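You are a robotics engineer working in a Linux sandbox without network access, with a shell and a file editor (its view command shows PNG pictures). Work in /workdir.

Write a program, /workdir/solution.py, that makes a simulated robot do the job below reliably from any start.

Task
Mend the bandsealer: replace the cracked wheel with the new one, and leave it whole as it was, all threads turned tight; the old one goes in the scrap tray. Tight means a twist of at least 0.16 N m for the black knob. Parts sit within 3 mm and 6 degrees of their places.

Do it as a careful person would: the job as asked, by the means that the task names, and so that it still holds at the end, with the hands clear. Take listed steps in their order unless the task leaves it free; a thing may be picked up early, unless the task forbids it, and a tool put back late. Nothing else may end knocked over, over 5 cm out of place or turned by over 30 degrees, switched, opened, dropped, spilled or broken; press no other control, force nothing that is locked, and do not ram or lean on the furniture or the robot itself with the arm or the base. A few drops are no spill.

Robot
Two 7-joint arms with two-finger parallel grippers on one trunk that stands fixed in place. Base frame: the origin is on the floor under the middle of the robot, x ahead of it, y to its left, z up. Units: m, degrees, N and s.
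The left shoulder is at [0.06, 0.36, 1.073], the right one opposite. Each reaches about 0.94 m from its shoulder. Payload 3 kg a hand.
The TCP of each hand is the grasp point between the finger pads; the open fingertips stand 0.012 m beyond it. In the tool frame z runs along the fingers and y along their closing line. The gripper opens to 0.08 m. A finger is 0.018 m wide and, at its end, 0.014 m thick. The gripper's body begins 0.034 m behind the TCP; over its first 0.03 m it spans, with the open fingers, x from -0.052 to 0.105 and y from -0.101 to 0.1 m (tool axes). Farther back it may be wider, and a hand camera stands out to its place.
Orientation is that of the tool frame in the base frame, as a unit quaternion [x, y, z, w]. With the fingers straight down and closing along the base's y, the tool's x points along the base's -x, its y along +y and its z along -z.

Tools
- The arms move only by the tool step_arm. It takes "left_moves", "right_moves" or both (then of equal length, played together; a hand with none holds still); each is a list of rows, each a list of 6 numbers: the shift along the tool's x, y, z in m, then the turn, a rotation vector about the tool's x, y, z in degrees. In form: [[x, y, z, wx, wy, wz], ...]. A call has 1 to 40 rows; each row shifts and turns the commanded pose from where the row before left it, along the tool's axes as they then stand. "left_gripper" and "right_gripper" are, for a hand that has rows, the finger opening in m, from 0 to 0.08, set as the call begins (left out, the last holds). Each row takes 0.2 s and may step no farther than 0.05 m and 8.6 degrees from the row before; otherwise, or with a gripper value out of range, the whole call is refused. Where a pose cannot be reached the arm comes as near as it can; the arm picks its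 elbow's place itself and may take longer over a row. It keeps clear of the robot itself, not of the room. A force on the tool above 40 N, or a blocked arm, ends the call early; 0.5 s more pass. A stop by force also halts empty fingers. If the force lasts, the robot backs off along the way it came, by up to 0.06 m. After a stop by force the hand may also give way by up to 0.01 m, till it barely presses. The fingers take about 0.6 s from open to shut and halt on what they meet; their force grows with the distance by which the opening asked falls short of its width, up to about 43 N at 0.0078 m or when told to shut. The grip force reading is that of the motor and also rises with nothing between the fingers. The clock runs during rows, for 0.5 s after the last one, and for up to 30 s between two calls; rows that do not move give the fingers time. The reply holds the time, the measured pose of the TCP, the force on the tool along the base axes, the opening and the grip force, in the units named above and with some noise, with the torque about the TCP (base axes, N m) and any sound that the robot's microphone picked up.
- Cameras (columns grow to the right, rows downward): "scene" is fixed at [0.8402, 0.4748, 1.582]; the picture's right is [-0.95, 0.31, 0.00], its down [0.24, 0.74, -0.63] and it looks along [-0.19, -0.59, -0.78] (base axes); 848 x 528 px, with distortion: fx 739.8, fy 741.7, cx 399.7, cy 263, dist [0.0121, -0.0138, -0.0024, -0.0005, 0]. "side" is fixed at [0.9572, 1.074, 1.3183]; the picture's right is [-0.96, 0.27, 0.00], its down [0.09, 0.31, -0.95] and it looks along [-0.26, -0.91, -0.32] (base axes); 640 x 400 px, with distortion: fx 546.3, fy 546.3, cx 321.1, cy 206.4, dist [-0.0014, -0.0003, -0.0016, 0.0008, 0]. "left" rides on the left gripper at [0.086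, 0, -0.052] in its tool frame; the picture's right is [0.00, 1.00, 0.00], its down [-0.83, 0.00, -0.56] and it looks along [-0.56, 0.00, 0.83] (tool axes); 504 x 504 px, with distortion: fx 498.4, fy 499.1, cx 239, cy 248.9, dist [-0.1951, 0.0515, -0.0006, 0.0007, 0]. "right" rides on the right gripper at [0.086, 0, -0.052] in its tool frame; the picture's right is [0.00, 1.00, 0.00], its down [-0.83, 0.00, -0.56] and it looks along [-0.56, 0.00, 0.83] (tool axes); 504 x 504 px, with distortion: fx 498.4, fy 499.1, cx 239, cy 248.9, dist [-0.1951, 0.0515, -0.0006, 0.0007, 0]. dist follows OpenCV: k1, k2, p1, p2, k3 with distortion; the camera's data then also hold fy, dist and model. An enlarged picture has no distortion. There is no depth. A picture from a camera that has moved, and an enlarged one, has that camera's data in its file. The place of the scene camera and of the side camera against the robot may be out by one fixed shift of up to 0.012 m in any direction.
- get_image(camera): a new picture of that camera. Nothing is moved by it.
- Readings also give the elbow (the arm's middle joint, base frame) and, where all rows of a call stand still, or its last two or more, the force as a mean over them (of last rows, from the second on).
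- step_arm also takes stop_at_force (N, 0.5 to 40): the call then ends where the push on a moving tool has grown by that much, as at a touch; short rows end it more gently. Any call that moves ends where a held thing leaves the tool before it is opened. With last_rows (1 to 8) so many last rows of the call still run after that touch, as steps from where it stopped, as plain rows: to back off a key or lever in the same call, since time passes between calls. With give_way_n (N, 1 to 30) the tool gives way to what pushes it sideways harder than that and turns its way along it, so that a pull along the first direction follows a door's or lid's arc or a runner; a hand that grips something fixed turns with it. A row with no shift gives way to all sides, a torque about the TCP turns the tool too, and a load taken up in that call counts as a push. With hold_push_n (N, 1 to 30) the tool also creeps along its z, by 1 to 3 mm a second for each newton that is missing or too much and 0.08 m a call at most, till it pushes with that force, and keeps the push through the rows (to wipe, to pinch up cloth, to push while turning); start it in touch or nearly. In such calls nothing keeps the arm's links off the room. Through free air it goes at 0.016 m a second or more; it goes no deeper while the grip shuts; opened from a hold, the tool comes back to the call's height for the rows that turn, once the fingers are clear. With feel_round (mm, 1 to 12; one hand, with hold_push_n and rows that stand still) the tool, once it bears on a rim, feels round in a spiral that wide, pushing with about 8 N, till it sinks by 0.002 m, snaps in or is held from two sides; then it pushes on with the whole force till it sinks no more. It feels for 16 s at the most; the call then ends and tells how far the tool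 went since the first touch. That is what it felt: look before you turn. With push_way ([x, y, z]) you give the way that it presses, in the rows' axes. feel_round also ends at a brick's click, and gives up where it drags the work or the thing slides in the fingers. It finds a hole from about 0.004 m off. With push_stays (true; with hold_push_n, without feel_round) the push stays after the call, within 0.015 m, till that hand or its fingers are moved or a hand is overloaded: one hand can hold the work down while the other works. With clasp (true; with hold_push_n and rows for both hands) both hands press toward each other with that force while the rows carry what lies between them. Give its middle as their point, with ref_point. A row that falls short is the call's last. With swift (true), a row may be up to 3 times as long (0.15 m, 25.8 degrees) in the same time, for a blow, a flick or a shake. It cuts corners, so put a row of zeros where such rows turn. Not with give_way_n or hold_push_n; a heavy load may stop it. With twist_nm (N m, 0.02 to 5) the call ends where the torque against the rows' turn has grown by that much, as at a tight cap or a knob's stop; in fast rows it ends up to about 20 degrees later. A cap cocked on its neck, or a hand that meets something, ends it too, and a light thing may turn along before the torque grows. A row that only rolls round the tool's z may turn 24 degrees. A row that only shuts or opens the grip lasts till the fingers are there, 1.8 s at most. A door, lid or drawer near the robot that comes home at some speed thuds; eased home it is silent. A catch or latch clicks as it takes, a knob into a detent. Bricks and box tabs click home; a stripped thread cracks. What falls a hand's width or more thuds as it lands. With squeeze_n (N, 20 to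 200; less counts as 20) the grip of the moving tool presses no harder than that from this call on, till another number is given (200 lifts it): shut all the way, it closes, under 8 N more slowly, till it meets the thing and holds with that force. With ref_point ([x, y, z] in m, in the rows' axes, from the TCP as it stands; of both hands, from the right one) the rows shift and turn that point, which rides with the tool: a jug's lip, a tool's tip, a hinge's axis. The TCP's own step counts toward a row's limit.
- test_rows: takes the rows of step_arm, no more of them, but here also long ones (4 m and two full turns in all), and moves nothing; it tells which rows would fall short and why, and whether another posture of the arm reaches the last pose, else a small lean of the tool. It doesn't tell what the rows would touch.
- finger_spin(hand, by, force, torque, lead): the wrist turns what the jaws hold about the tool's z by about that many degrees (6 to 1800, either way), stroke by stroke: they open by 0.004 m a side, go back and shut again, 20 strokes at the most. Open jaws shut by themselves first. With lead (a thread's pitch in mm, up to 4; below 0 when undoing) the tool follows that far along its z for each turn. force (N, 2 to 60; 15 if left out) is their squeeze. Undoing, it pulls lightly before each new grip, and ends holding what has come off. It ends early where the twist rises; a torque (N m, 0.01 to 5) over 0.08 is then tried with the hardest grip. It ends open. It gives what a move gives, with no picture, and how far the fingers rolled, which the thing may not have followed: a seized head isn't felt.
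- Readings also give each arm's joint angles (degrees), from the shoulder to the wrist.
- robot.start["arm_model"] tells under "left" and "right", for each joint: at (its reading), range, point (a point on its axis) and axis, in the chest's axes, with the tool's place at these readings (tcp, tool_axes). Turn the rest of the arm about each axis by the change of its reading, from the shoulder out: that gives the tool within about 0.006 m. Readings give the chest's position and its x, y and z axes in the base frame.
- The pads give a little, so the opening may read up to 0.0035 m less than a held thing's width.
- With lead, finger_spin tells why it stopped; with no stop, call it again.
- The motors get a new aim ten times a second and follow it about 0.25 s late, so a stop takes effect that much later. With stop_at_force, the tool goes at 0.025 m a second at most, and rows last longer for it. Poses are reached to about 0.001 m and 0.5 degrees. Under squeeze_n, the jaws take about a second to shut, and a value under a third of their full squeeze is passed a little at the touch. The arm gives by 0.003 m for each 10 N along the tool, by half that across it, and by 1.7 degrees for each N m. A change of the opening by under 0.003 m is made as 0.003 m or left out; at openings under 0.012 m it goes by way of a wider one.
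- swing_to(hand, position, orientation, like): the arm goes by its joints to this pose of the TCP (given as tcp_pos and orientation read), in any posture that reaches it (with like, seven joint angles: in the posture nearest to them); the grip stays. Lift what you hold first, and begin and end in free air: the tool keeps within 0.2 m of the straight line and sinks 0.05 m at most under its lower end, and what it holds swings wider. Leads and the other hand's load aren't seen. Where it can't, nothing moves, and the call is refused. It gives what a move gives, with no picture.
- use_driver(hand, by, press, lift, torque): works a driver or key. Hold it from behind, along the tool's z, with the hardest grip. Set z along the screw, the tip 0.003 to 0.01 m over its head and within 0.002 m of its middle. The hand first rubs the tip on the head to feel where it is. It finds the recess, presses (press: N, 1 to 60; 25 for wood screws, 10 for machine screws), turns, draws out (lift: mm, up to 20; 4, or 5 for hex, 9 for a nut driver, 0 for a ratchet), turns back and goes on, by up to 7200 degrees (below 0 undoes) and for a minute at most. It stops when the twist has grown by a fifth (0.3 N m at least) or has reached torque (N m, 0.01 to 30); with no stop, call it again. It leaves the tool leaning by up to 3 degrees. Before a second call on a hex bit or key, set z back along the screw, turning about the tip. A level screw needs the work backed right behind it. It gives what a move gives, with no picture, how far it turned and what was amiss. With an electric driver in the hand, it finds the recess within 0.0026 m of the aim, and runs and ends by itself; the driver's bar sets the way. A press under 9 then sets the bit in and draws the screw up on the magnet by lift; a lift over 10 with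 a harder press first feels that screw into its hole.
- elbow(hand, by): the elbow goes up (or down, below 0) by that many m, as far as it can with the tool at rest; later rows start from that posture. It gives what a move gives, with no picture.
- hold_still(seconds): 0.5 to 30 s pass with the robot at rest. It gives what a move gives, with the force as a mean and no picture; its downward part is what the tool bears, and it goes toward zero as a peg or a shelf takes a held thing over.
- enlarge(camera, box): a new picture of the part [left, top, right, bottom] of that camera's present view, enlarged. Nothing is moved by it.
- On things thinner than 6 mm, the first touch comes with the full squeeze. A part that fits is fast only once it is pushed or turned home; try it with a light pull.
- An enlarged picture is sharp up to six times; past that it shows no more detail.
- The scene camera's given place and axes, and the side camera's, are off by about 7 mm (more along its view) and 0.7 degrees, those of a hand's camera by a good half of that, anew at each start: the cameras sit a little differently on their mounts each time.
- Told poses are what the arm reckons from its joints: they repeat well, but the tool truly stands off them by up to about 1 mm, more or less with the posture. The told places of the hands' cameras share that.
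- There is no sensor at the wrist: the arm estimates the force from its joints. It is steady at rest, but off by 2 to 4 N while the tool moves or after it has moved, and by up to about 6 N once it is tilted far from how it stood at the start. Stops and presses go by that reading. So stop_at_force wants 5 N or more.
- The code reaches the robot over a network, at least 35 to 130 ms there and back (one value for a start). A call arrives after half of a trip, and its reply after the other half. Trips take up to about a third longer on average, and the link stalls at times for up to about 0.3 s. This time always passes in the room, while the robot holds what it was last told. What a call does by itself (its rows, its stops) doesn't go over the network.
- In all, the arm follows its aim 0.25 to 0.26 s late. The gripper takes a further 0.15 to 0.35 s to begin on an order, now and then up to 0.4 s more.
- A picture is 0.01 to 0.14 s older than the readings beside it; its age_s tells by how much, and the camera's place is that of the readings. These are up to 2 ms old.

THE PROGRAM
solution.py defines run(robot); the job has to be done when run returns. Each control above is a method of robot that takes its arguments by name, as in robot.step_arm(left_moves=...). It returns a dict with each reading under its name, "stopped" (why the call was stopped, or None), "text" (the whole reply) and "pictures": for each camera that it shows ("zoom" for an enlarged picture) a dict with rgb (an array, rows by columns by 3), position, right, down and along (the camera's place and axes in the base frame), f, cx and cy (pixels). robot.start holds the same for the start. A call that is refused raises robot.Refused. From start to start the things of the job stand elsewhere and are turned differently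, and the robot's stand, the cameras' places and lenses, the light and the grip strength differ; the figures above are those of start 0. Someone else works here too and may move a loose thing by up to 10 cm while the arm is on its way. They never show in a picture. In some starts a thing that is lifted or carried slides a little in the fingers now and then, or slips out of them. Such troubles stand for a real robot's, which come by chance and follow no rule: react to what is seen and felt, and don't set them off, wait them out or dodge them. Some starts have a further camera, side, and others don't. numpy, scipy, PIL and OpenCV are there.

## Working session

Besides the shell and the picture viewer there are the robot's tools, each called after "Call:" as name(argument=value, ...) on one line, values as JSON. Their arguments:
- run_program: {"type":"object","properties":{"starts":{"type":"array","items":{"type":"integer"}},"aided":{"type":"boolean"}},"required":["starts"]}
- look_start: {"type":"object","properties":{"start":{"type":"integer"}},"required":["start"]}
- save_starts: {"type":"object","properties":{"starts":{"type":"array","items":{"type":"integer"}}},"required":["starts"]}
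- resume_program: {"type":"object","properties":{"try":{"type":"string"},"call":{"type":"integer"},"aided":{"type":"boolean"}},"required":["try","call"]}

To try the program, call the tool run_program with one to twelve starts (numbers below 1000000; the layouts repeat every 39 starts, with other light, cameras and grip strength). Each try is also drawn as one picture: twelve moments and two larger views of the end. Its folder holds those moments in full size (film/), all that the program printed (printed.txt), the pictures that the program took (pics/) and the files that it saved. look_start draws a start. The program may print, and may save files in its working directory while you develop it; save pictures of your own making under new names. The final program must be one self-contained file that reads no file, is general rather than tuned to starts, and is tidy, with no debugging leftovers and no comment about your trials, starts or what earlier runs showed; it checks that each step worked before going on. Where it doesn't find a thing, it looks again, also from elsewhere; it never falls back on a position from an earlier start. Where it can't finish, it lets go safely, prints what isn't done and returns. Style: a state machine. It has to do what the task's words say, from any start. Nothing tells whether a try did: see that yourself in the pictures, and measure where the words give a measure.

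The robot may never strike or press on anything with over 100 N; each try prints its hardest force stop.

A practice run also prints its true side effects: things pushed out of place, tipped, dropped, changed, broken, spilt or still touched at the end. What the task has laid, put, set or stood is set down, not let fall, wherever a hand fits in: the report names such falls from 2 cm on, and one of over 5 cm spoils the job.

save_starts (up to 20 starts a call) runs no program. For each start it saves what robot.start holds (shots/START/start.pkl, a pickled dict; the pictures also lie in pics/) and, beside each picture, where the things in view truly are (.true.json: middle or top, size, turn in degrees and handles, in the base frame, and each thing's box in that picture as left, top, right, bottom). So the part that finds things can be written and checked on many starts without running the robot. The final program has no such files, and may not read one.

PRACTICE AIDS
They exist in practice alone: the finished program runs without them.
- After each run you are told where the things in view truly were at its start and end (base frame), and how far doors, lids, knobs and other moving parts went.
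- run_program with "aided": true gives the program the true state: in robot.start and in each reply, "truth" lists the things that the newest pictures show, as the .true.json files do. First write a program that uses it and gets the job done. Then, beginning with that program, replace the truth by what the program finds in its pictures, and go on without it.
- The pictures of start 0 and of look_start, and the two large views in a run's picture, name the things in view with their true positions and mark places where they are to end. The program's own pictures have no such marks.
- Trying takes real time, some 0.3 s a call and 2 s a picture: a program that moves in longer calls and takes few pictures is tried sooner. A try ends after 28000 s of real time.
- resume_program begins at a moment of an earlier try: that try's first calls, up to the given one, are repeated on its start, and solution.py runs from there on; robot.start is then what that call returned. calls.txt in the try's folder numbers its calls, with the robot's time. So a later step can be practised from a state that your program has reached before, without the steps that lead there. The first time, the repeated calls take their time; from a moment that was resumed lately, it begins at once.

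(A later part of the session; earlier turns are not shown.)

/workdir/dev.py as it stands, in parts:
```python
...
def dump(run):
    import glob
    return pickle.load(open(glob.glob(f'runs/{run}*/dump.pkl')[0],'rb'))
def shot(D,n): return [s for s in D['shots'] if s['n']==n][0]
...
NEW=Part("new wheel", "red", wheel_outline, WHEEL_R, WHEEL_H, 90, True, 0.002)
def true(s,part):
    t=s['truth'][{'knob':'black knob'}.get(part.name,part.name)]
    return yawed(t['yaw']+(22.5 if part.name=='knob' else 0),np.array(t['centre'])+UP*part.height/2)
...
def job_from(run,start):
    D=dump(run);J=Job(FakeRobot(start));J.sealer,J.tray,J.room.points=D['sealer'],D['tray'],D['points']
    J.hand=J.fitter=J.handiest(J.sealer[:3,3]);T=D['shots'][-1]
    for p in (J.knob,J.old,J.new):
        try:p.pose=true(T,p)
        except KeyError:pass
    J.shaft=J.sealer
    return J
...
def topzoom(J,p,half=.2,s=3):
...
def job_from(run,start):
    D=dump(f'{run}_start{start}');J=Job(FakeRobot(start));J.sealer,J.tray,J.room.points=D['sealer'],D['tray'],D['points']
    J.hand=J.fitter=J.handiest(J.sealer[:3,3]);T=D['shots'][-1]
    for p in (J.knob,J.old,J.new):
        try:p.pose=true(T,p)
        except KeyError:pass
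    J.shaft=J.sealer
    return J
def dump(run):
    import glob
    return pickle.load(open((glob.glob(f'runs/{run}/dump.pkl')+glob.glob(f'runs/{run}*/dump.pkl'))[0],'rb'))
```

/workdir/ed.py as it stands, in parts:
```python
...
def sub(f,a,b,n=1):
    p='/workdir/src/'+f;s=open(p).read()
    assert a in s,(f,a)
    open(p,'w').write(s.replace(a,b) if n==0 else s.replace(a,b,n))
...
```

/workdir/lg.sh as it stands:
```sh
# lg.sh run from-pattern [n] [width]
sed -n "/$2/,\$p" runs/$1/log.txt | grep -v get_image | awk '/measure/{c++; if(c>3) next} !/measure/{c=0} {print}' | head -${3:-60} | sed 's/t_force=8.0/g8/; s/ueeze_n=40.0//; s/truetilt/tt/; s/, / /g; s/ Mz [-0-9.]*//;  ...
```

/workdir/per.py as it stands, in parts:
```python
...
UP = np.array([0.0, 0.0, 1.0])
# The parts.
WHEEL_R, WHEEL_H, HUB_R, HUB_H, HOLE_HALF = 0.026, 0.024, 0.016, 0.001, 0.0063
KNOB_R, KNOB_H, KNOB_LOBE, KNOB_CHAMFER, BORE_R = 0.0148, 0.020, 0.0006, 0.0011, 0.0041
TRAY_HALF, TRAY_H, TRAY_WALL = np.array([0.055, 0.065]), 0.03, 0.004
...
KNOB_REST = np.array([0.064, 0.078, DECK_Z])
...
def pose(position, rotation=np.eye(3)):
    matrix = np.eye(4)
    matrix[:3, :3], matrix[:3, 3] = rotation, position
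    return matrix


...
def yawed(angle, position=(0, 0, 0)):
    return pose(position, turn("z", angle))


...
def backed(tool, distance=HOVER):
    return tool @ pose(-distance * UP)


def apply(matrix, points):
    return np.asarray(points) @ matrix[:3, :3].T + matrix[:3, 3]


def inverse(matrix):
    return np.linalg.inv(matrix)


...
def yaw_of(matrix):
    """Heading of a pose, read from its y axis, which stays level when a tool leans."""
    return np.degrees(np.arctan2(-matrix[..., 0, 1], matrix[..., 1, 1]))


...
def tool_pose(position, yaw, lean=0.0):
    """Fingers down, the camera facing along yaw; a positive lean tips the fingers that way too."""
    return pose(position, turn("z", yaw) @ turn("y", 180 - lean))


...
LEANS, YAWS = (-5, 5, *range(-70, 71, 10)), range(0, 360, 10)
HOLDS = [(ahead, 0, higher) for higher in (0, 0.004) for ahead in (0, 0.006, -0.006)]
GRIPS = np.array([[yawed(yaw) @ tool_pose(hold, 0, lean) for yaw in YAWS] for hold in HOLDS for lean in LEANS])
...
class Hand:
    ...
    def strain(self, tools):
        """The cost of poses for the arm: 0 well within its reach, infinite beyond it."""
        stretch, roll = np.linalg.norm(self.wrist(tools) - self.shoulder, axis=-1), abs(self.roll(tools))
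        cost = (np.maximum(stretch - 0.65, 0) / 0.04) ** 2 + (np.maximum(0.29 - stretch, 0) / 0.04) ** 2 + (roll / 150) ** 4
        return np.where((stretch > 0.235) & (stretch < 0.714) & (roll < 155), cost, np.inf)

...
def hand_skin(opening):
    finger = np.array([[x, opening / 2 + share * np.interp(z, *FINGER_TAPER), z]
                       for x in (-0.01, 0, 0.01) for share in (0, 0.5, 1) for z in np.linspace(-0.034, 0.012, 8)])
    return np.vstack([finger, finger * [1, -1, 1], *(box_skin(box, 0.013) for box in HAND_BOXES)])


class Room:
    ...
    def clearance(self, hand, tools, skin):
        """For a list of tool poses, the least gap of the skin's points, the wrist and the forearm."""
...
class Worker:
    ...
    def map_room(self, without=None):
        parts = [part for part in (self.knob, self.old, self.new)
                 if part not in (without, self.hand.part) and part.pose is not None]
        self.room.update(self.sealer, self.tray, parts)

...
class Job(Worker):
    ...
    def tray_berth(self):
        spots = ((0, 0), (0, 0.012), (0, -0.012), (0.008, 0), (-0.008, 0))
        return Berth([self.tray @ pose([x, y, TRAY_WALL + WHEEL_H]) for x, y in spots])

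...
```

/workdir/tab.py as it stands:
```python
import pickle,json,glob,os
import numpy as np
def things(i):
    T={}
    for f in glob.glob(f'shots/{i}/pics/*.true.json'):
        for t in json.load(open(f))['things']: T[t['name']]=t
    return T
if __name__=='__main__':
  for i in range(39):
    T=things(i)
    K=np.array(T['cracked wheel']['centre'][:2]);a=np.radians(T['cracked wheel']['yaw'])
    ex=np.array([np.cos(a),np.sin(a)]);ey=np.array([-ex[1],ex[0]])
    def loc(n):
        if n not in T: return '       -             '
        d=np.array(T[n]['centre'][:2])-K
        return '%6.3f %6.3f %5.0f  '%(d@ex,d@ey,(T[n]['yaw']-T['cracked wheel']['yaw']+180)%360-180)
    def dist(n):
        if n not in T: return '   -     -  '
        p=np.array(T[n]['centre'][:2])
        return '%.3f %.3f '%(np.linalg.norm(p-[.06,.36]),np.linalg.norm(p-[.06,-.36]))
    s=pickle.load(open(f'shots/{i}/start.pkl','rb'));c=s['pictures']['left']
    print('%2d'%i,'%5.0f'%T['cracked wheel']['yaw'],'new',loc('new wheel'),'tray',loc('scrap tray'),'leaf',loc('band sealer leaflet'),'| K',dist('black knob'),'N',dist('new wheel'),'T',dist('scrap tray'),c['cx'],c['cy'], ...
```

```bash
cd /workdir && cat dev.py s.py t13.py; sh lg.sh 017_start26 "== survey" 50 230
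```

```text
from per import *
import per,pickle
np.set_printoptions(suppress=True,linewidth=170,precision=2)
def six(m): return np.r_[m[:3,3]*1000,Rotation.from_matrix(m[:3,:3]).as_rotvec(degrees=True)]
def dump(run):
    import glob
    return pickle.load(open(glob.glob(f'runs/{run}*/dump.pkl')[0],'rb'))
def shot(D,n): return [s for s in D['shots'] if s['n']==n][0]
def mk(s): return View(s['pic'],s['tool']@s['mount'],s['tool'],s['opening'])
W=Worker.__new__(Worker)
KNOB=Part("knob", "dark", knob_outline, KNOB_R, KNOB_H, 45, False, 0.003)
OLD=Part("cracked wheel", "brown", wheel_outline, WHEEL_R, WHEEL_H, 90, False, 0.002)
NEW=Part("new wheel", "red", wheel_outline, WHEEL_R, WHEEL_H, 90, True, 0.002)
def true(s,part):
    t=s['truth'][{'knob':'black knob'}.get(part.name,part.name)]
    return yawed(t['yaw']+(22.5 if part.name=='knob' else 0),np.array(t['centre'])+UP*part.height/2)
def draw(v,frame,outline,s=2,crop=None):
    im=cv2.resize(v.rgb.astype(np.uint8),None,fx=s,fy=s,interpolation=cv2.INTER_CUBIC)
    loc=inverse(v.camera)@frame
    for p,t,_ in outline(v,inverse(loc)[:3,3]):
        for u in v.pixels(apply(loc,p)): cv2.circle(im,tuple(np.round((u+.5)*s-.5).astype(int)),1,(0,255,0),-1)
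    p,px,n,tr=find_edges(v,frame,outline,2.5,True)
    for u in px: cv2.circle(im,tuple(np.round((u+.5)*s-.5).astype(int)),1,(0,0,255),-1)
    if crop:
        c=(v.project(apply(frame,[0,0,-.01]))*s).astype(int);c=np.clip(c,crop//2,504*s-crop//2);im=im[c[1]-crop//2:c[1]+crop//2,c[0]-crop//2:c[0]+crop//2]
    return im[...,::-1]
class FakeRobot:
    def __init__(s,i): s.start=pickle.load(open(f'shots/{i%39}/start.pkl','rb'))
def job_from(run,start):
    D=dump(run);J=Job(FakeRobot(start));J.sealer,J.tray,J.room.points=D['sealer'],D['tray'],D['points']
    J.hand=J.fitter=J.handiest(J.sealer[:3,3]);T=D['shots'][-1]
    for p in (J.knob,J.old,J.new):
        try:p.pose=true(T,p)
        except KeyError:pass
    J.shaft=J.sealer
    return J
def topview(J):
    J.map_room();h=(J.room.distance==0).sum(0)*2
    return cv2.applyColorMap(np.clip(h*1.3,0,255).astype(np.uint8),cv2.COLORMAP_JET)[::-1]
def topzoom(J,p,half=.2,s=3):
    J.map_room();h=(J.room.heights-BENCH_Z)*1000
    im=cv2.applyColorMap(np.clip(h*1.6,0,255).astype(np.uint8),cv2.COLORMAP_JET)
    _,r,c=J.room.cells(apply(J.room.to_sealer,p));n=int(half/.002)
    im=cv2.copyMakeBorder(im,n,n,n,n,0)[r:r+2*n,c:c+2*n];im=cv2.resize(im,None,fx=s,fy=s,interpolation=0)
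    for q in apply(J.room.to_sealer,J.room.points):
        u=((q[:2]-apply(J.room.to_sealer,p)[:2]+half)/.002*s).astype(int)
        if q[2]>BENCH_Z+.048: cv2.circle(im,tuple(u),0,(255,255,255))
    return im[::-1]
def job_from(run,start):
    D=dump(f'{run}_start{start}');J=Job(FakeRobot(start));J.sealer,J.tray,J.room.points=D['sealer'],D['tray'],D['points']
    J.hand=J.fitter=J.handiest(J.sealer[:3,3]);T=D['shots'][-1]
    for p in (J.knob,J.old,J.new):
        try:p.pose=true(T,p)
        except KeyError:pass
    J.shaft=J.sealer
    return J
def dump(run):
    import glob
    return pickle.load(open((glob.glob(f'runs/{run}/dump.pkl')+glob.glob(f'runs/{run}*/dump.pkl'))[0],'rb'))
# s.py size cols run:n,n ...   montage of hand-camera shots
import sys,cv2,numpy as np,pickle,glob
size,cols=int(sys.argv[1]),int(sys.argv[2]);T=[]
for a in sys.argv[3:]:
    r,ns=a.split(':');D=pickle.load(open(f'runs/{r.replace("_","_start")}/dump.pkl','rb'))
    for n in ns.split(','):
        s=min(D['shots'],key=lambda s:abs(s['n']-int(n)));im=cv2.resize(np.asarray(s['pic']['rgb'],np.uint8)[...,::-1],(size,size),interpolation=cv2.INTER_AREA)
        cv2.putText(im,f"{r}:{s['n']}",(3,14),0,0.5,(0,255,255),1);T.append(im)
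while len(T)%cols:T.append(T[0]*0)
cv2.imwrite('v/a.jpg',np.vstack([np.hstack(T[i:i+cols]) for i in range(0,len(T),cols)]))
from dev import *
from tab import things
import time,sys
for i in map(int,sys.argv[1:]) if sys.argv[1:] else range(39):
    T=things(i);J=Job(FakeRobot(i));top=lambda n,h:yawed(T[n]['yaw'],np.array(T[n]['centre'])+UP*h)
    J.sealer=J.old.pose=top('cracked wheel',.012);J.new.pose=top('new wheel',.012)
    J.tray=top('scrap tray',-.015) if 'scrap tray' in T else J.sealer@pose([.17,.12,BENCH_Z])
    J.knob.pose=J.sealer@pose(KNOB_REST+KNOB_H*UP);J.hand=J.fitter=J.handiest(J.sealer[:3,3])
    if 'band sealer leaflet' in T:
        L=top('band sealer leaflet',-.1325);x,s=np.meshgrid(np.arange(-.21,.21,.005),np.arange(0,1,.02))
        J.room.points=apply(L,np.stack([x,-.0965+.11*s,.265*s],-1).reshape(-1,3))
    t=time.time();o='%2d %s'%(i,J.fitter.name[0])
    for p,b in ((J.old,J.tray_berth()),(J.new,Berth([J.sealer],90,lean=25)),(J.knob,Berth([raised(J.sealer,.028)],lean=6))):
        if p is J.new: J.old.pose=J.tray_berth().places[0]
        if p is J.knob: J.new.pose=J.sealer
        for leg in range(3):
          try:
            h,tool,rest=J.plan(p,b);g=J.room.clearance(h,tool[None],hand_skin(2*p.radius+TAKE_PLAY))[0]
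            o+=' | %s %s y%4.0f l%3.0f gap%3.0f st%4.1f'%(p.name[:3],h.name[0],yaw_of(inverse(J.sealer)@tool),-np.degrees(np.arcsin(tool[2,0]))*-1,g*1000,h.strain(tool))
            if rest is None: break
            p.pose=rest.places[0];J.hand=h;o+=' ->rest %s'%apply(inverse(J.sealer),p.pose[:3,3]).round(2)
          except Setback as e: o+=' | !!! '+str(e);break
    print(o,'%.0fs'%(time.time()-t),flush=True)
== survey cpu 1
1 step l 9 t 2.4 [0.3596 0.4604 1.1525] yaw -0.0 lean 0.0 F [-1.5 -1.1 1.3] w 0.0802  
2 step r 16 t 6.2 [0.3596 -0.4592 1.1533] yaw -0.0 lean 0.1 F [0.3 -0.5 -0.2] w 0.0802  
5 step l 1 gripper=0.06  t 7.8 [0.3593 0.4606 1.1526] yaw -0.0 lean 0.0 F [-0.4 -0.9 2.5] w 0.06  
6 step l 17 t 11.8 [0.3224 -0.0134 1.1004] yaw 30.0 lean 19.9 F [-1.4 -0.7 0.2] w 0.06  
   fit finger_outline share 0.95 moved [-0.4 0.0 -0.2 -0.0 0.0 0.4] at [240.9 -62.0 1118.7 70.6 121.5 62.2]
   fit sealer_outline share 0.15 moved [11.2 -0.4 3.2 -0.1 0.7 1.3] at [567.1 120.1 839.2 0.9 0.4 -138.7]
   fit sealer_outline share 0.72 moved [6.9 -1.3 1.0 0.1 0.4 1.0] at [592.2 135.2 837.0 0.5 0.1 -135.0]
8 step l 6 t 15.8 [0.4652 -0.0277 1.101] yaw 19.9 lean 10.0 F [-0.4 -0.6 0.0] w 0.06  
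10 step l 3 t 17.1 [0.4365 -0.057 1.1112] yaw 19.9 lean 10.2 F [-0.5 -0.4 0.7] w 0.06  
12 step l 2 t 18.1 [0.4327 -0.0407 1.1253] yaw 19.9 lean 10.0 F [-3.3 -0.5 0.8] w 0.06  
16 step l 12 t 25.2 [0.6734 0.1641 1.101] yaw 19.9 lean 10.0 F [-1.3 -0.7 1.0] w 0.06  
   measure new wheel share 0.87 d 0.53 moved [8.3 3.1 -1.7 0.4 -0.7 -15.3] tilt 0.8 err [6.6 1.3 -0.6] yaw -0.3 tt 0
   measure new wheel share 0.03 d 0.48 moved [-19.3 -2.2 14.2 0.0 0.0 30.8] tilt 0.0 err [-45.2 -12.0 15.3] yaw -44.2 tt 0
18 step l 3 t 27.5 [0.6611 0.1258 1.1116] yaw 19.9 lean 10.1 F [-0.7 0.3 1.7] w 0.06  
20 step l 3 t 28.8 [0.6404 0.1515 1.1262] yaw 19.9 lean 10.0 F [-1.6 -0.4 0.3] w 0.06  
22 step l 10 t 35.0 [0.789 0.1794 0.9202] yaw 30.5 lean 20.0 F [-1.6 -0.2 0.5] w 0.06  
   measure new wheel share 0.83 d 0.31 moved [-4.0 -1.1 1.5 0.2 -0.1 -0.3] tilt 1.0 err [2.5 1.3 0.9] yaw -0.5 tt 0
24 step l 3 t 36.6 [0.78 0.1403 0.9307] yaw 30.4 lean 20.0 F [-0.2 0.1 1.0] w 0.06  
26 step l 3 t 37.9 [0.7583 0.1625 0.945] yaw 30.4 lean 20.0 F [-1.0 -0.2 -0.8] w 0.06  
   tray 0.96 (array([ 0.538 -0.069]) 24) ([0.548 -0.071 0.755] 25.0)
   tray 0.99 (array([ 0.559 -0.072]) 24) ([0.548 -0.071 0.755] 25.0)
30 step l 14 t 48.2 [0.4586 -0.0156 1.1013] yaw -30.2 lean 9.8 F [-0.6 -0.7 0.5] w 0.06  
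   tray 0.98 (array([ 0.551 -0.074]) 24) ([0.548 -0.071 0.755] 25.0)
32 step l 3 t 50.2 [0.4312 -0.0443 1.1115] yaw -30.1 lean 9.9 F [0.9 -0.8 0.2] w 0.06  
34 step l 3 t 51.5 [0.4283 0.0016 1.1257] yaw -30.1 lean 9.8 F [0.3 -0.2 1.7] w 0.06  
36 step l 11 t 57.4 [0.5928 0.1357 0.947] yaw -44.8 lean 0.2 F [-0.7 0.4 1.1] w 0.06  
   fit sealer_outline share 0.88 moved [4.2 -0.7 -1.6 0.5 0.1 -0.0] at [588.7 132.8 835.5 0.3 -0.5 -135.0]
== unscrew cpu 24
38 step l 1 gripper=0.0446  t 58.8 [0.5927 0.1356 0.9471] yaw -45.3 lean 0.2 F [-0.7 0.1 1.7] w 0.0448  
39 step l 3 t 61.0 [0.5885 0.1325 0.8905] yaw -44.7 lean 0.3 F [0.7 -0.2 -0.1] w 0.0448  
   measure knob share 0.70 d 0.12 moved [0.1 -1.5 2.0 0.8 0.2 -22.5] tilt 0.8 err [-0.4 -0.3 1.4] yaw 0.0 tt 0
41 step l 9 g8 t 64.0 [0.5878 0.134 0.8546] yaw -45.3 lean 0.5 F [-0.1 -0.2 0.7] w 0.0448  
42 fing l 0 by=-720 force=25 lead=-1.25 t 127.0 [0.5876 0.1338 0.8581] yaw 115.4 lean 0.0 F [0.0 -0.3 1.2] w 0.0452  ['fingers rolled: -701.0' 'strokes: 6']
43 step l 3 t 129.1 [0.5872 0.1342 0.8882] yaw 115.4 lean 0.0 F [-0.3 -0.9 0.6] w 0.0452  
44 step l 22 t 134.1 [0.5892 0.1324 0.8965] yaw -44.9 lean 0.3 F [-1.1 -0.2 0.6] w 0.0452  
   measure knob share 0.63 d 0.13 moved [-0.3 -0.4 -1.0 0.7 0.3 -20.5] tilt 0.7 err [-0.4 0.0 0.9] yaw 0.5 tt 0
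46 step l 9 g8 t 137.0 [0.5877 0.1342 0.8575] yaw -45.3 lean 0.3 F [-0.5 -1.6 0.4] w 0.0452  
47 fing l 0 by=-720 force=25 lead=-1.25 t 201.9 [0.588 0.1334 0.8609] yaw -44.6 lean 0.8 F [-1.0 -1.8 0.1] w 0.0433  ['fingers rolled: -720.0' 'strokes: 6']
48 step l 3 t 204.0 [0.5876 0.1339 0.8912] yaw -44.5 lean 0.8 F [-0.6 0.5 -0.3] w 0.0433  
49 step l 2 t 205.0 [0.5892 0.1328 0.8978] yaw -45.0 lean 0.4 F [0.2 -1.0 0.5] w 0.0433  
   measure knob share 0.60 d 0.13 moved [0.2 -0.7 -0.7 0.6 0.4 -1.4] tilt 0.7 err [-0.4 -0.2 1.6] yaw 0.1 tt 0
51 step l 9 g8 t 207.8 [0.5878 0.1343 0.8595] yaw -45.0 lean 0.2 F [-1.3 -1.6 1.7] w 0.0433  
52 fing l 0 by=-720 force=25 lead=-1.25 t 274.1 [0.5873 0.1339 0.8626] yaw -45.0 lean 0.9 F [-0.8 -0.4 -0.2] w 0.0426  ['fingers rolled: -720.0' 'strokes: 6']
53 step l 3 t 276.2 [0.5873 0.1338 0.8926] yaw -45.0 lean 0.9 F [-0.7 -1.6 0.6] w 0.0426  
54 step l 2 t 277.2 [0.5883 0.1332 0.9007] yaw -45.0 lean 0.1 F [-1.0 -0.7 -0.5] w 0.0426  
   measure knob share 0.59 d 0.13 moved [-0.6 -0.3 -0.8 0.5 0.5 -0.7] tilt 0.7 err [-0.3 -0.2 0.9] yaw 0.3 tt 0
56 step l 9 g8 t 280.0 [0.5886 0.1336 0.8615] yaw -45.0 lean 0.1 F [0.2 0.2 0.7] w 0.0426  
57 fing l 0 by=-720 force=25 lead=-1.25 t 289.1 [0.587 0.1343 0.8666] yaw 115.3 lean 0.1 F [1.1 -1.2 0.9] w 0.0274 it has come off its thread and is still held ['fingers rolled: -160.0' 'strokes: 2']
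58 step l 1 gripper=0.0  t 290.4 [0.5871 0.1343 0.8665] yaw 115.3 lean 0.1 F [1.1 -1.3 0.8] w 0.0274  
```

```bash
cd /workdir && python3 s.py 504 3 017_7:98,101,123,135 017_20:92,122
```

```text
(no output)
```

View /workdir/v/a.jpg

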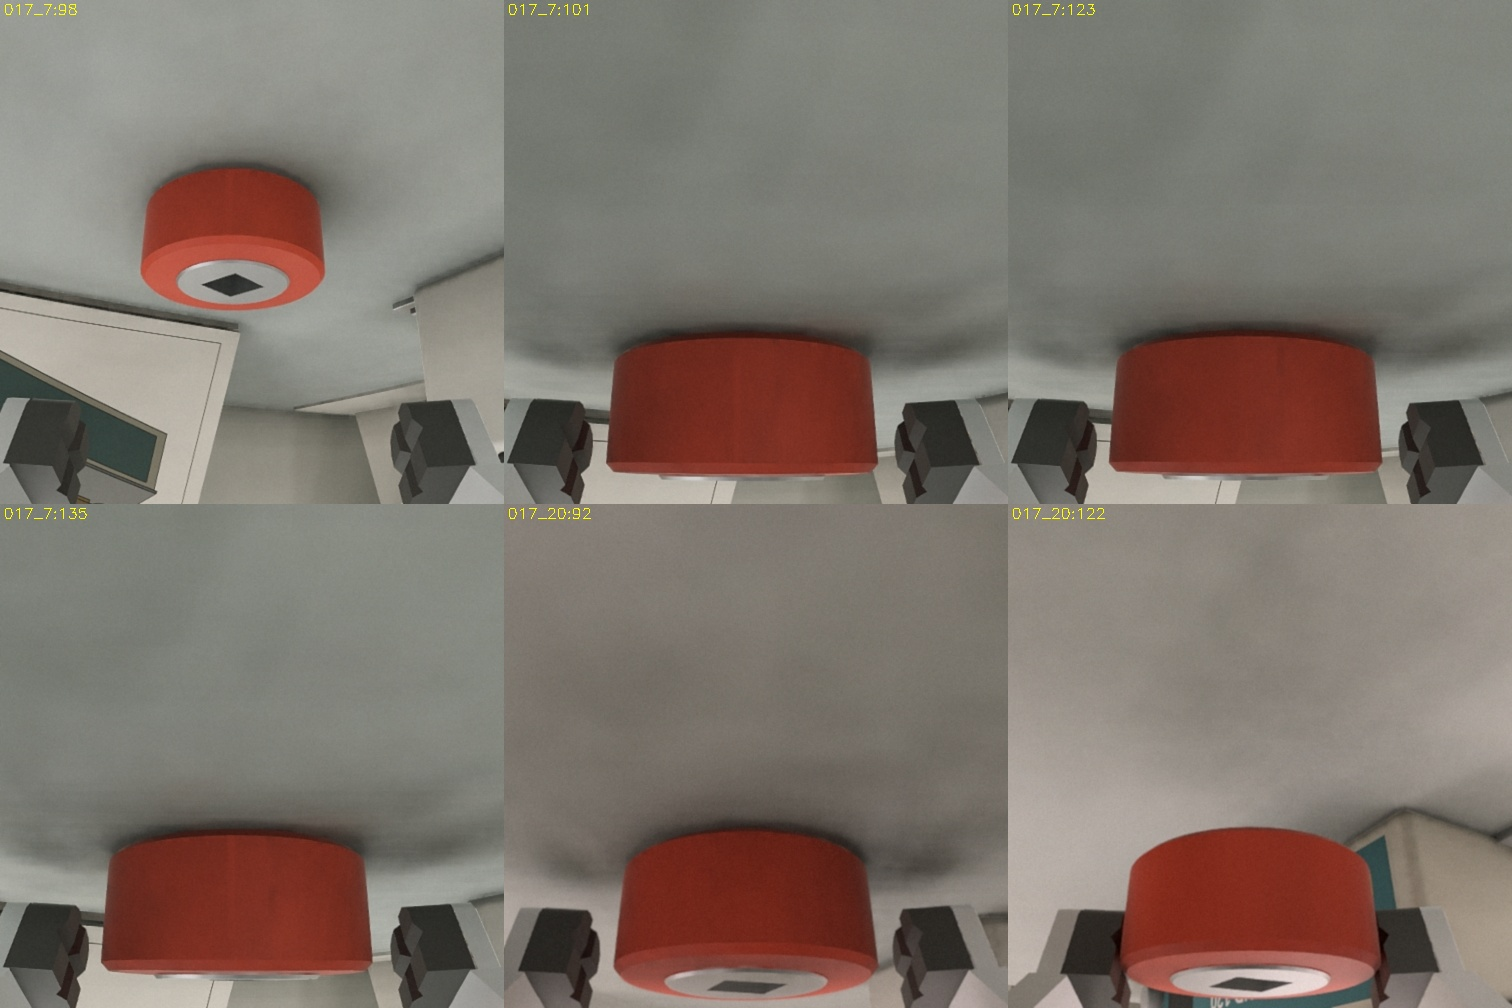

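```bash
cd /workdir && cat > t22.py <<'E'
from dev import *
import sys
J=job_from('017',26)
D=dump('017_start26')
J.new.pose=true(shot(D,23),NEW); J.knob.pose=J.sealer@pose(KNOB_REST+KNOB_H*UP);J.old.pose=J.tray_berth().places[0]
im=topzoom(J,J.new.pose[:3,3],half=.25,s=3)
T=[cv2.resize(np.asarray(shot(D,n)['pic']['rgb'],np.uint8)[...,::-1],(375,375)) for n in (17,23)]
cv2.imwrite('v/a.jpg',np.hstack([im,np.vstack(T)]))
print(apply(inverse(J.sealer),J.new.pose[:3,3]))
J.map_room(without=J.new)
h=J.hands[0]
tools=(backed(J.new.pose,.002)@GRIPS).reshape(-1,4,4)
st=np.max([h.strain(p) for p in (tools,backed(tools))],0)
ok=np.isfinite(st)
skin=hand_skin(.067)
gap=np.min([J.room.clearance(h,backed(tools[ok],b),skin) for b in (0,.015,.035,.06)],0)
idx=np.where(ok)[0][np.argsort(-gap)[:15]]
for i,g in zip(idx,np.sort(gap)[::-1]):
    r,c=divmod(i,36);T=tools[i]
    pts=apply(T,skin);gs=J.room.gap(pts)
    print(HOLDS[r//len(LEANS)],LEANS[r%len(LEANS)],'yaw %.0f'%yaw_of(T),'gap %.3f strain %.1f'%(g,st[i]),'skin',gs.min(),skin[gs.argmin()].round(3))
E
export OMP_NUM_THREADS=1; python3 t22.py
```

```text
[-0.33  0.15 -0.07]
(-0.006, 0, 0) 30 yaw 15 gap 0.002 strain 2.3 skin 0.002 [-0.01  0.03  0.01]
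(-0.006, 0, 0.004) 30 yaw 15 gap 0.002 strain 2.3 skin 0.002 [-0.01  0.03  0.01]
(0, 0, 0) 50 yaw -35 gap 0.000 strain 1.6 skin 0.0 [-0.01  0.03 -0.03]
(0, 0, 0) 40 yaw -35 gap 0.000 strain 2.1 skin 0.0 [-0.01  0.03 -0.03]
(0, 0, 0) 60 yaw -45 gap 0.000 strain 1.9 skin 0.0 [-0.01  0.03 -0.03]
(0, 0, 0) 70 yaw -45 gap 0.000 strain 1.9 skin 0.0 [-0.01  0.03 -0.03]
(-0.006, 0, 0.004) -40 yaw 155 gap 0.000 strain 3.1 skin 0.0 [-0.01 -0.03 -0.02]
(0, 0, 0) 40 yaw -25 gap 0.000 strain 1.8 skin 0.0 [-0.01  0.03 -0.03]
(0.006, 0, 0.004) -30 yaw -175 gap 0.000 strain 2.4 skin 0.0 [ 0.01 -0.03  0.01]
(0.006, 0, 0.004) -30 yaw -165 gap 0.000 strain 2.5 skin 0.0 [ 0.08 -0.01 -0.05]
(0.006, 0, 0.004) 40 yaw -35 gap 0.000 strain 2.4 skin 0.0 [-0.01  0.03 -0.03]
(0.006, 0, 0.004) -30 yaw 175 gap 0.000 strain 2.5 skin 0.0 [ 0.   -0.03  0.01]
(-0.006, 0, 0.004) 30 yaw -25 gap 0.000 strain 2.1 skin 0.0 [-0.01  0.03 -0.03]
(-0.006, 0, 0.004) 30 yaw -15 gap 0.000 strain 1.9 skin 0.0 [-0.01  0.03 -0.01]
(0.006, 0, 0.004) -30 yaw 165 gap 0.000 strain 2.7 skin 0.0 [-0.01 -0.04  0.01]
```

View /workdir/v/a.jpg

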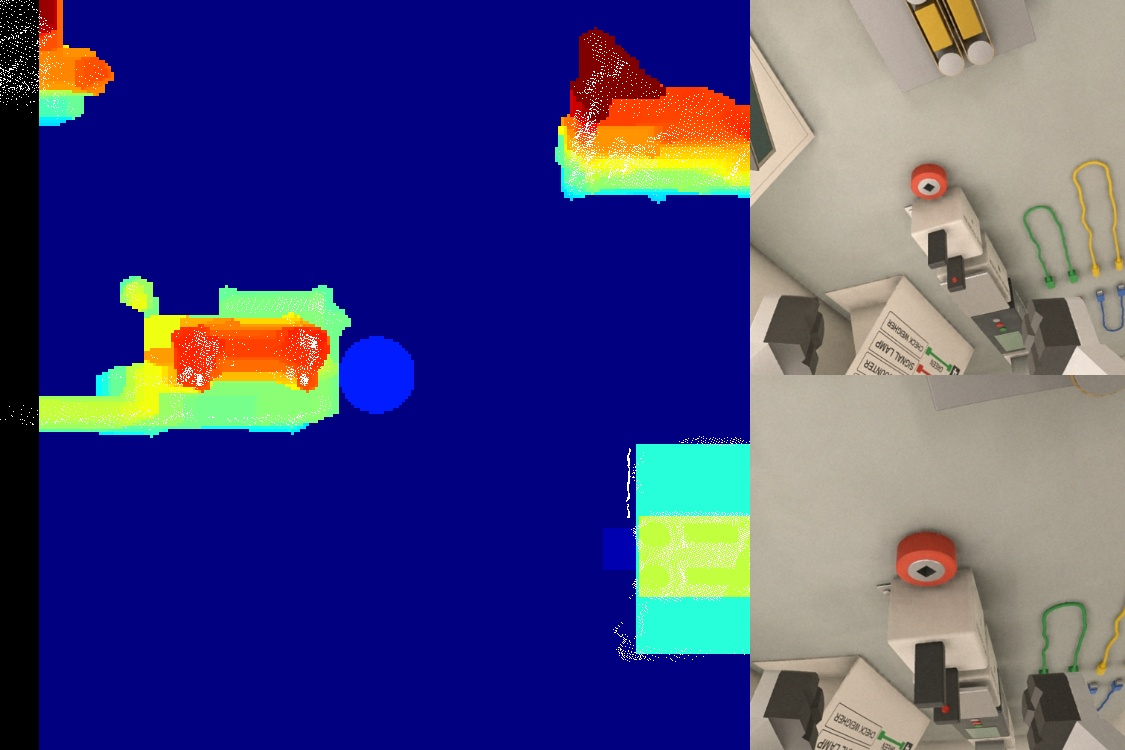

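```bash
cd /workdir && cat >> t22.py <<'E'
print('yaw x lean: skin/arm/strain')
for ahead,higher in ((0,0),(-.006,0),(0.006,0),(0.006,.004)):
  print('hold',ahead,higher)
  for yaw in range(5,66,5):
    o='%4d'%yaw
    for lean in (15,20,25,30,35,40,45,50):
        T=yawed(yaw,J.new.pose[:3,3]-.002*UP)@tool_pose([ahead,0,higher],0,lean)
        TT=np.array([backed(T,b) for b in (0,.015,.035,.06)])
        sk=J.room.gap(skin@TT[:,:3,:3].transpose(0,2,1)+TT[:,None,:3,3]).min()
        ar=J.room.clearance(h,TT,np.array([[0,0,-.3]])).min()
        o+=' | %2.0f %3.0f %4.1f'%(sk*1000,ar*1000,max(h.strain(T),h.strain(backed(T))))
    print(o)
E
export OMP_NUM_THREADS=1; python3 t22.py | tail -57; grep -n "leant\|plan new" runs/016_start26/log.txt | cut -c1-330 | head
```

```text
yaw x lean: skin/arm/strain
hold 0 0
   5 |  0  10  inf |  0  22  inf |  0  32  inf |  0  28  2.5 |  0 -26  2.0 |  0 -56  1.7 |  0 -58  1.5 |  0 -62  1.5
  10 |  0  11  inf |  0  22  inf |  0  34  inf |  0  26  2.6 |  0 -28  2.1 |  0 -58  1.8 |  0 -60  1.6 |  0 -62  1.5
  15 |  0  11  inf |  0  22  inf |  0  35  inf |  0  24  inf |  0 -32  2.2 |  0 -62  1.9 |  0 -62  1.7 |  0 -62  1.5
  20 |  0  12  inf |  0  23  inf |  0  36  inf |  0  26  inf |  0 -28  2.4 |  0 -56  2.1 |  0 -62  1.8 |  0 -62  1.6
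  25 |  0  11  inf |  0  24  inf |  2  37  inf |  2  24  inf |  0 -24  inf |  0 -58  2.3 |  0 -62  2.0 |  0 -62  1.8
  30 |  0  13  inf |  0  25  inf |  2  38  inf |  5  31  inf |  0 -20  inf |  0 -62  2.6 |  0 -62  2.3 |  0 -62  2.1
  35 |  0  12  inf |  0  24  inf |  4  37  inf |  8  41  inf |  0 -10  inf |  0 -54  inf |  0 -62  inf |  0 -62  2.5
  40 |  0  11  inf |  0  25  inf |  2  37  inf |  6  48  inf |  0  10  inf |  0 -38  inf |  0 -56  inf |  0 -62  inf
  45 |  0  12  inf |  0  24  inf |  2  36  inf |  4  48  inf |  0  32  inf |  0 -16  inf |  0 -44  inf |  0 -48  inf
  50 |  0  10  inf |  0  23  inf |  2  35  inf |  0  45  inf |  0  46  inf |  0   8  inf |  0 -32  inf |  0 -34  inf
  55 |  0   9  inf |  0  21  inf |  0  32  inf |  0  44  inf |  0  54  inf |  0  32  inf |  0  -6  inf |  0 -20  inf
  60 |  0   8  inf |  0  20  inf |  0  32  inf |  0  42  inf |  0  54  inf |  0  56  inf |  0  18  inf |  0  -6  inf
  65 |  0   6  inf |  0  18  inf |  0  30  inf |  0  40  inf |  0  52  inf |  0  53  inf |  0  38  inf |  0  10  inf
hold -0.006 0
   5 |  0  15  inf |  0  27  inf |  0  39  inf |  0  24  2.0 |  0 -30  1.6 |  0 -60  1.3 |  0 -60  1.2 |  0 -62  1.1
  10 |  0  17  inf |  0  29  inf |  0  41  inf |  0  20  2.2 |  0 -34  1.7 |  0 -62  1.4 |  0 -62  1.2 |  0 -62  1.2
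  15 |  0  18  inf |  0  29  inf |  2  41  inf |  2  18  2.3 |  0 -36  1.9 |  0 -62  1.5 |  0 -62  1.3 |  0 -62  1.2
  20 |  0  16  inf |  0  29  inf |  4  42  inf |  4  22  2.6 |  0 -32  2.1 |  0 -60  1.7 |  0 -62  1.5 |  0 -62  1.3
  25 |  0  17  inf |  0  30  inf |  8  43  inf |  7  20  inf |  0 -30  2.3 |  0 -62  2.0 |  0 -62  1.7 |  0 -62  1.5
  30 |  0  19  inf |  0  31  inf |  6  44  inf | 11  27  inf |  0 -26  inf |  0 -62  2.3 |  0 -62  2.0 |  0 -62  1.8
  35 |  0  18  inf |  2  30  inf |  8  43  inf | 13  37  inf |  0  -6  inf |  0 -54  inf |  0 -62  2.4 |  0 -62  2.2
  40 |  0  17  inf |  2  31  inf |  8  44  inf | 12  54  inf |  0  10  inf |  0 -38  inf |  0 -56  inf |  0 -62  inf
  45 |  0  18  inf |  0  30  inf |  8  42  inf | 10  54  inf |  0  30  inf |  0 -16  inf |  0 -44  inf |  0 -48  inf
  50 |  0  16  inf |  0  29  inf |  6  41  inf |  6  51  inf |  0  48  inf |  0   8  inf |  0 -30  inf |  0 -34  inf
  55 |  0  15  inf |  0  27  inf |  4  38  inf |  2  50  inf |  0  60  inf |  0  32  inf |  0  -6  inf |  0 -20  inf
  60 |  0  14  inf |  0  26  inf |  0  38  inf |  0  48  inf |  0  60  inf |  0  56  inf |  0  20  inf |  0  -4  inf
  65 |  0  12  inf |  0  24  inf |  0  36  inf |  0  46  inf |  0  57  inf |  0  50  inf |  0  35  inf |  0  12  inf
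hold 0.006 0
   5 |  0   5  inf |  0  15  inf |  0  27  inf |  0  34  inf |  0 -22  2.4 |  0 -52  2.0 |  0 -58  1.9 |  0 -62  1.8
  10 |  0   5  inf |  0  17  inf |  0  29  inf |  0  30  inf |  0 -24  2.5 |  0 -54  2.1 |  0 -62  1.9 |  0 -62  1.8
  15 |  0   5  inf |  0  18  inf |  0  29  inf |  0  28  inf |  0 -26  inf |  0 -56  2.3 |  0 -62  2.0 |  0 -60  1.9
  20 |  0   5  inf |  0  18  inf |  0  29  inf |  0  32  inf |  0 -22  inf |  0 -54  2.4 |  0 -62  2.2 |  0 -62  2.0
  25 |  0   7  inf |  0  17  inf |  0  30  inf |  0  31  inf |  0 -18  inf |  0 -54  inf |  0 -62  2.4 |  0 -62  2.2
  30 |  0   6  inf |  0  19  inf |  0  31  inf |  2  37  inf |  0 -14  inf |  0 -56  inf |  0 -62  inf |  0 -62  2.5
  35 |  0   5  inf |  0  18  inf |  0  30  inf |  2  43  inf |  0  -5  inf |  0 -57  inf |  0 -62  inf |  0 -62  inf
  40 |  0   5  inf |  0  19  inf |  0  31  inf |  0  43  inf |  0  13  inf |  0 -36  inf |  0 -54  inf |  0 -60  inf
  45 |  0   6  inf |  0  18  inf |  0  30  inf |  0  42  inf |  0  27  inf |  0 -14  inf |  0 -44  inf |  0 -48  inf
  50 |  0   4  inf |  0  18  inf |  0  29  inf |  0  41  inf |  0  47  inf |  0   8  inf |  0 -32  inf |  0 -34  inf
  55 |  0   3  inf |  0  15  inf |  0  27  inf |  0  38  inf |  0  50  inf |  0  30  inf |  0  -6  inf |  0 -20  inf
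  60 |  0   3  inf |  0  14  inf |  0  26  inf |  0  36  inf |  0  48  inf |  0  54  inf |  0  18  inf |  0  -6  inf
  65 |  0   2  inf |  0  12  inf |  0  24  inf |  0  36  inf |  0  46  inf |  0  56  inf |  0  36  inf |  0   8  inf
hold 0.006 0.004
   5 |  0   5  inf |  0  15  inf |  0  27  inf |  0  39  inf |  0 -10  2.3 |  0 -44  2.0 |  0 -60  1.8 |  0 -62  1.7
  10 |  0   5  inf |  0  17  inf |  0  29  inf |  0  39  inf |  0 -12  2.4 |  0 -46  2.0 |  0 -62  1.8 |  0 -58  1.7
  15 |  0   5  inf |  0  18  inf |  0  29  inf |  0  40  inf |  0 -14  2.6 |  0 -48  2.2 |  0 -60  1.9 |  0 -60  1.8
  20 |  0   5  inf |  0  18  inf |  0  29  inf |  0  40  inf |  0 -10  inf |  0 -50  2.4 |  0 -62  2.1 |  0 -62  1.9
  25 |  0   7  inf |  0  17  inf |  0  30  inf |  0  43  inf |  0  -6  inf |  0 -54  2.6 |  0 -62  2.3 |  0 -62  2.1
  30 |  0   6  inf |  0  19  inf |  0  31  inf |  2  42  inf |  2  -4  inf |  0 -50  inf |  0 -62  2.6 |  0 -62  2.4
  35 |  0   5  inf |  0  18  inf |  2  30  inf |  4  43  inf |  4   7  inf |  0 -45  inf |  0 -62  inf |  0 -62  inf
  40 |  0   5  inf |  0  19  inf |  0  31  inf |  0  43  inf |  0  25  inf |  0 -24  inf |  0 -54  inf |  0 -60  inf
  45 |  0   6  inf |  0  18  inf |  0  30  inf |  0  42  inf |  0  39  inf |  0  -2  inf |  0 -42  inf |  0 -48  inf
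  50 |  0   4  inf |  0  18  inf |  0  29  inf |  0  41  inf |  0  51  inf |  0  20  inf |  0 -18  inf |  0 -34  inf
  55 |  0   3  inf |  0  15  inf |  0  27  inf |  0  38  inf |  0  50  inf |  0  42  inf |  0   6  inf |  0 -20  inf
  60 |  0   3  inf |  0  14  inf |  0  26  inf |  0  36  inf |  0  48  inf |  0  58  inf |  0  24  inf |  0  -6  inf
  65 |  0   2  inf |  0  12  inf |  0  24  inf |  0  36  inf |  0  46  inf |  0  57  inf |  0  48  inf |  0  14  inf
112:   plan new wheel left yaw(sealer) -10 lean -50 off [-4.0, -5.0, -2.0] gap 6 strain 2.3 [0.056, -0.004, -0.006]
116:86 step l 3 t 332.2 [0.8825, 0.2304, 0.8019] yaw -145.7 lean 50.1 F [-2.1, -2.1, 2.0] Mz 0.16 w 0.0676 q7 -82.2  ['the left forearm leant on something, up to 11 N']
119:88 step l 2 t 333.6 [0.8881, 0.2298, 0.8051] yaw -145.8 lean 50.4 F [-3.2, -1.4, -0.5] Mz 0.21 w 0.0676 q7 -82.9 stopped in row 2 (left hand): the arm was blocked; the commanded pose is now the measured one ['the left forearm leant on something, up to 45 N']
122:89 step l 1 gripper=0.0716 ueeze_n=40.0 t 334.6 [0.8878, 0.2297, 0.8054] yaw -145.9 lean 50.5 F [-3.2, -1.7, 0.1] Mz 0.27 w 0.0714 q7 -82.7  ['the left forearm leant on something, up to 18 N']
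123:90 step l 10 t_force=25.0 t 337.2 [0.8874, 0.2303, 0.8422] yaw -145.9 lean 50.4 F [-1.1, -1.6, 0.8] Mz 0.16 w 0.0714 q7 -84.8  ['the left forearm leant on something, up to 13 N']
125:   plan new wheel left yaw(sealer) -10 lean -50 off [-4.0, -5.0, -2.0] gap 8 strain 2.2 [0.056, -0.004, -0.006]
130:94 step l 2 t 345.8 [0.8801, 0.2298, 0.8006] yaw -145.3 lean 50.1 F [-1.7, -2.8, 0.5] Mz 0.4 w 0.0676 q7 -81.7 stopped in row 2 (left hand): the arm was blocked; the commanded pose is now the measured one ['the left forearm leant on something, up to 20 N']
136:   plan new wheel left yaw(sealer) -10 lean -50 off [-4.0, -5.0, -2.0] gap 8 strain 2.2 [0.056, -0.004, -0.006]
138:98 step l 3 t 356.7 [0.8789, 0.2295, 0.7995] yaw -145.2 lean 49.9 F [-0.8, -1.3, 0.8] Mz 0.28 w 0.0676 q7 -81.1  ['the left forearm leant on something, up to 4 N']
141:100 step l 2 t 358.0 [0.8804, 0.2297, 0.8007] yaw -145.2 lean 49.9 F [-1.3, -1.8, 0.1] Mz 0.34 w 0.0676 q7 -81.5 stopped in row 2 (left hand): the arm was blocked; the commanded pose is now the measured one ['the left forearm leant on something, up to 37 N']
```

```bash
cd /workdir && cp -r src src_v3 && cat ed.py t18.py t18b.py && cat > e1.py <<'E'
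from ed import *
sub('a_head','''WHEEL_R, WHEEL_H, HUB_R, HUB_H, HOLE_HALF = 0.026, 0.024, 0.016, 0.001, 0.0063
''','''WHEEL_R, WHEEL_H, TYRE_CHAMFER = 0.026, 0.024, 0.0015
HUB_R, HUB_H, HOLE_HALF = 0.016, 0.001, 0.0063
''')
E
grep -h "measure" runs/017_*/log.txt | awk '{n=$2; if(n=="new"||n=="cracked"){s=$5;d=$7}else{s=$4;d=$6}; if(d<0.16) print n, int(s*10)/10}' | sort | uniq -c
```

```text
import re
def sub(f,a,b,n=1):
    p='/workdir/src/'+f;s=open(p).read()
    assert a in s,(f,a)
    open(p,'w').write(s.replace(a,b) if n==0 else s.replace(a,b,n))
def fn(f,name,new):
    """replace a def (method or function) by new text"""
    p='/workdir/src/'+f;s=open(p).read()
    m=re.search(r'^( *)def '+name+r'\(',s,re.M);assert m,name
    ind=len(m.group(1));rest=s[m.end():]
    e=re.search(r'\n+(?= {0,%d}[^ \n])'%ind,rest)
    end=m.end()+(e.start() if e else len(rest.rstrip('\n')))
    new=new.strip('\n')
    if not new: s=s[:m.start()].rstrip('\n')+s[end:]
    else: s=s[:m.start()]+new+s[end:]
    open(p,'w').write(s)
# measure from perturbed guesses on all recorded shots
from dev import *
import sys,glob,time
rng=np.random.default_rng(0);R=[]
for f in sorted(glob.glob('runs/%s_start*/dump.pkl'%sys.argv[1]))[int(sys.argv[2])::2]:
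    D=pickle.load(open(f,'rb'))
    for s in D['shots']:
        v=None
        for p in (KNOB,OLD,NEW):
            t=s['truth'].get({'knob':'black knob'}.get(p.name,p.name))
            if not t or t['tilt']>1: continue
            T=true(s,p);v=v or mk(s);d=apart(v.camera,T)[0];u=v.project(T[:3,3])
            if d>.2 or not(100<u[0]<400 and 60<u[1]<540): continue
            if p is not KNOB and np.linalg.norm(T[:2,3]-s['truth']['black knob']['centre'][:2])<.02: continue
            if np.linalg.norm(T[:2,3]-(s['tool']@pose([0,0,(s['tool'][2,3]-T[2,3])/-s['tool'][2,2]]))[:2,3])>.02: continue
            g=pose(rng.uniform(-.003,.003,3))@T@yawed(rng.uniform(0,90));t0=time.time()
            F,sh=p.measure(v,g);e=six(inverse(T)@F);e[5]=wrap(e[5],p.symmetry);e[:3]=(F[:3,3]-T[:3,3])*1000
            R.append((f[5:-9],s['n'],p.name,s['held'] is not None,d,sh,e,time.time()-t0))
pickle.dump(R,open('r%s.pkl'%sys.argv[2],'wb'))
from dev import *
R=sum((pickle.load(open(f'r{i}.pkl','rb')) for i in (0,1)),[])
for nm in ('knob','cracked wheel','new wheel'):
  for held in (0,1):
    for lo,hi in ((0,.115),(.115,.2)):
        Q=[r for r in R if r[2]==nm and r[3]==held and lo<r[4]<=hi]
        if not Q: continue
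        e=np.array([r[6] for r in Q]);sh=np.array([r[5] for r in Q])
        print(nm,held,hi,len(Q),'share',np.percentile(sh,[0,5,50]),'mean',e.mean(0),'sd',e.std(0),'t %.2f'%np.mean([r[7] for r in Q]))
for r in R:
    if r[5]<.45 or np.hypot(*r[6][:2])>2 or abs(r[6][2]-1)>1.8 or abs(r[6][5])>3: print(*r[:4],'%.2f %.2f'%r[4:6],r[6])
      5 cracked 0.5
      9 cracked 0.6
     16 cracked 0.7
     18 cracked 0.8
      2 cracked 0.9
      5 knob 0
     14 knob 0.1
      8 knob 0.2
     13 knob 0.3
     15 knob 0.4
     40 knob 0.5
     61 knob 0.6
     33 knob 0.7
     11 knob 0.8
      9 new 0
      2 new 0.1
      2 new 0.2
      8 new 0.3
     14 new 0.4
      9 new 0.5
     11 new 0.6
     12 new 0.7
     26 new 0.8
     13 new 0.9
```

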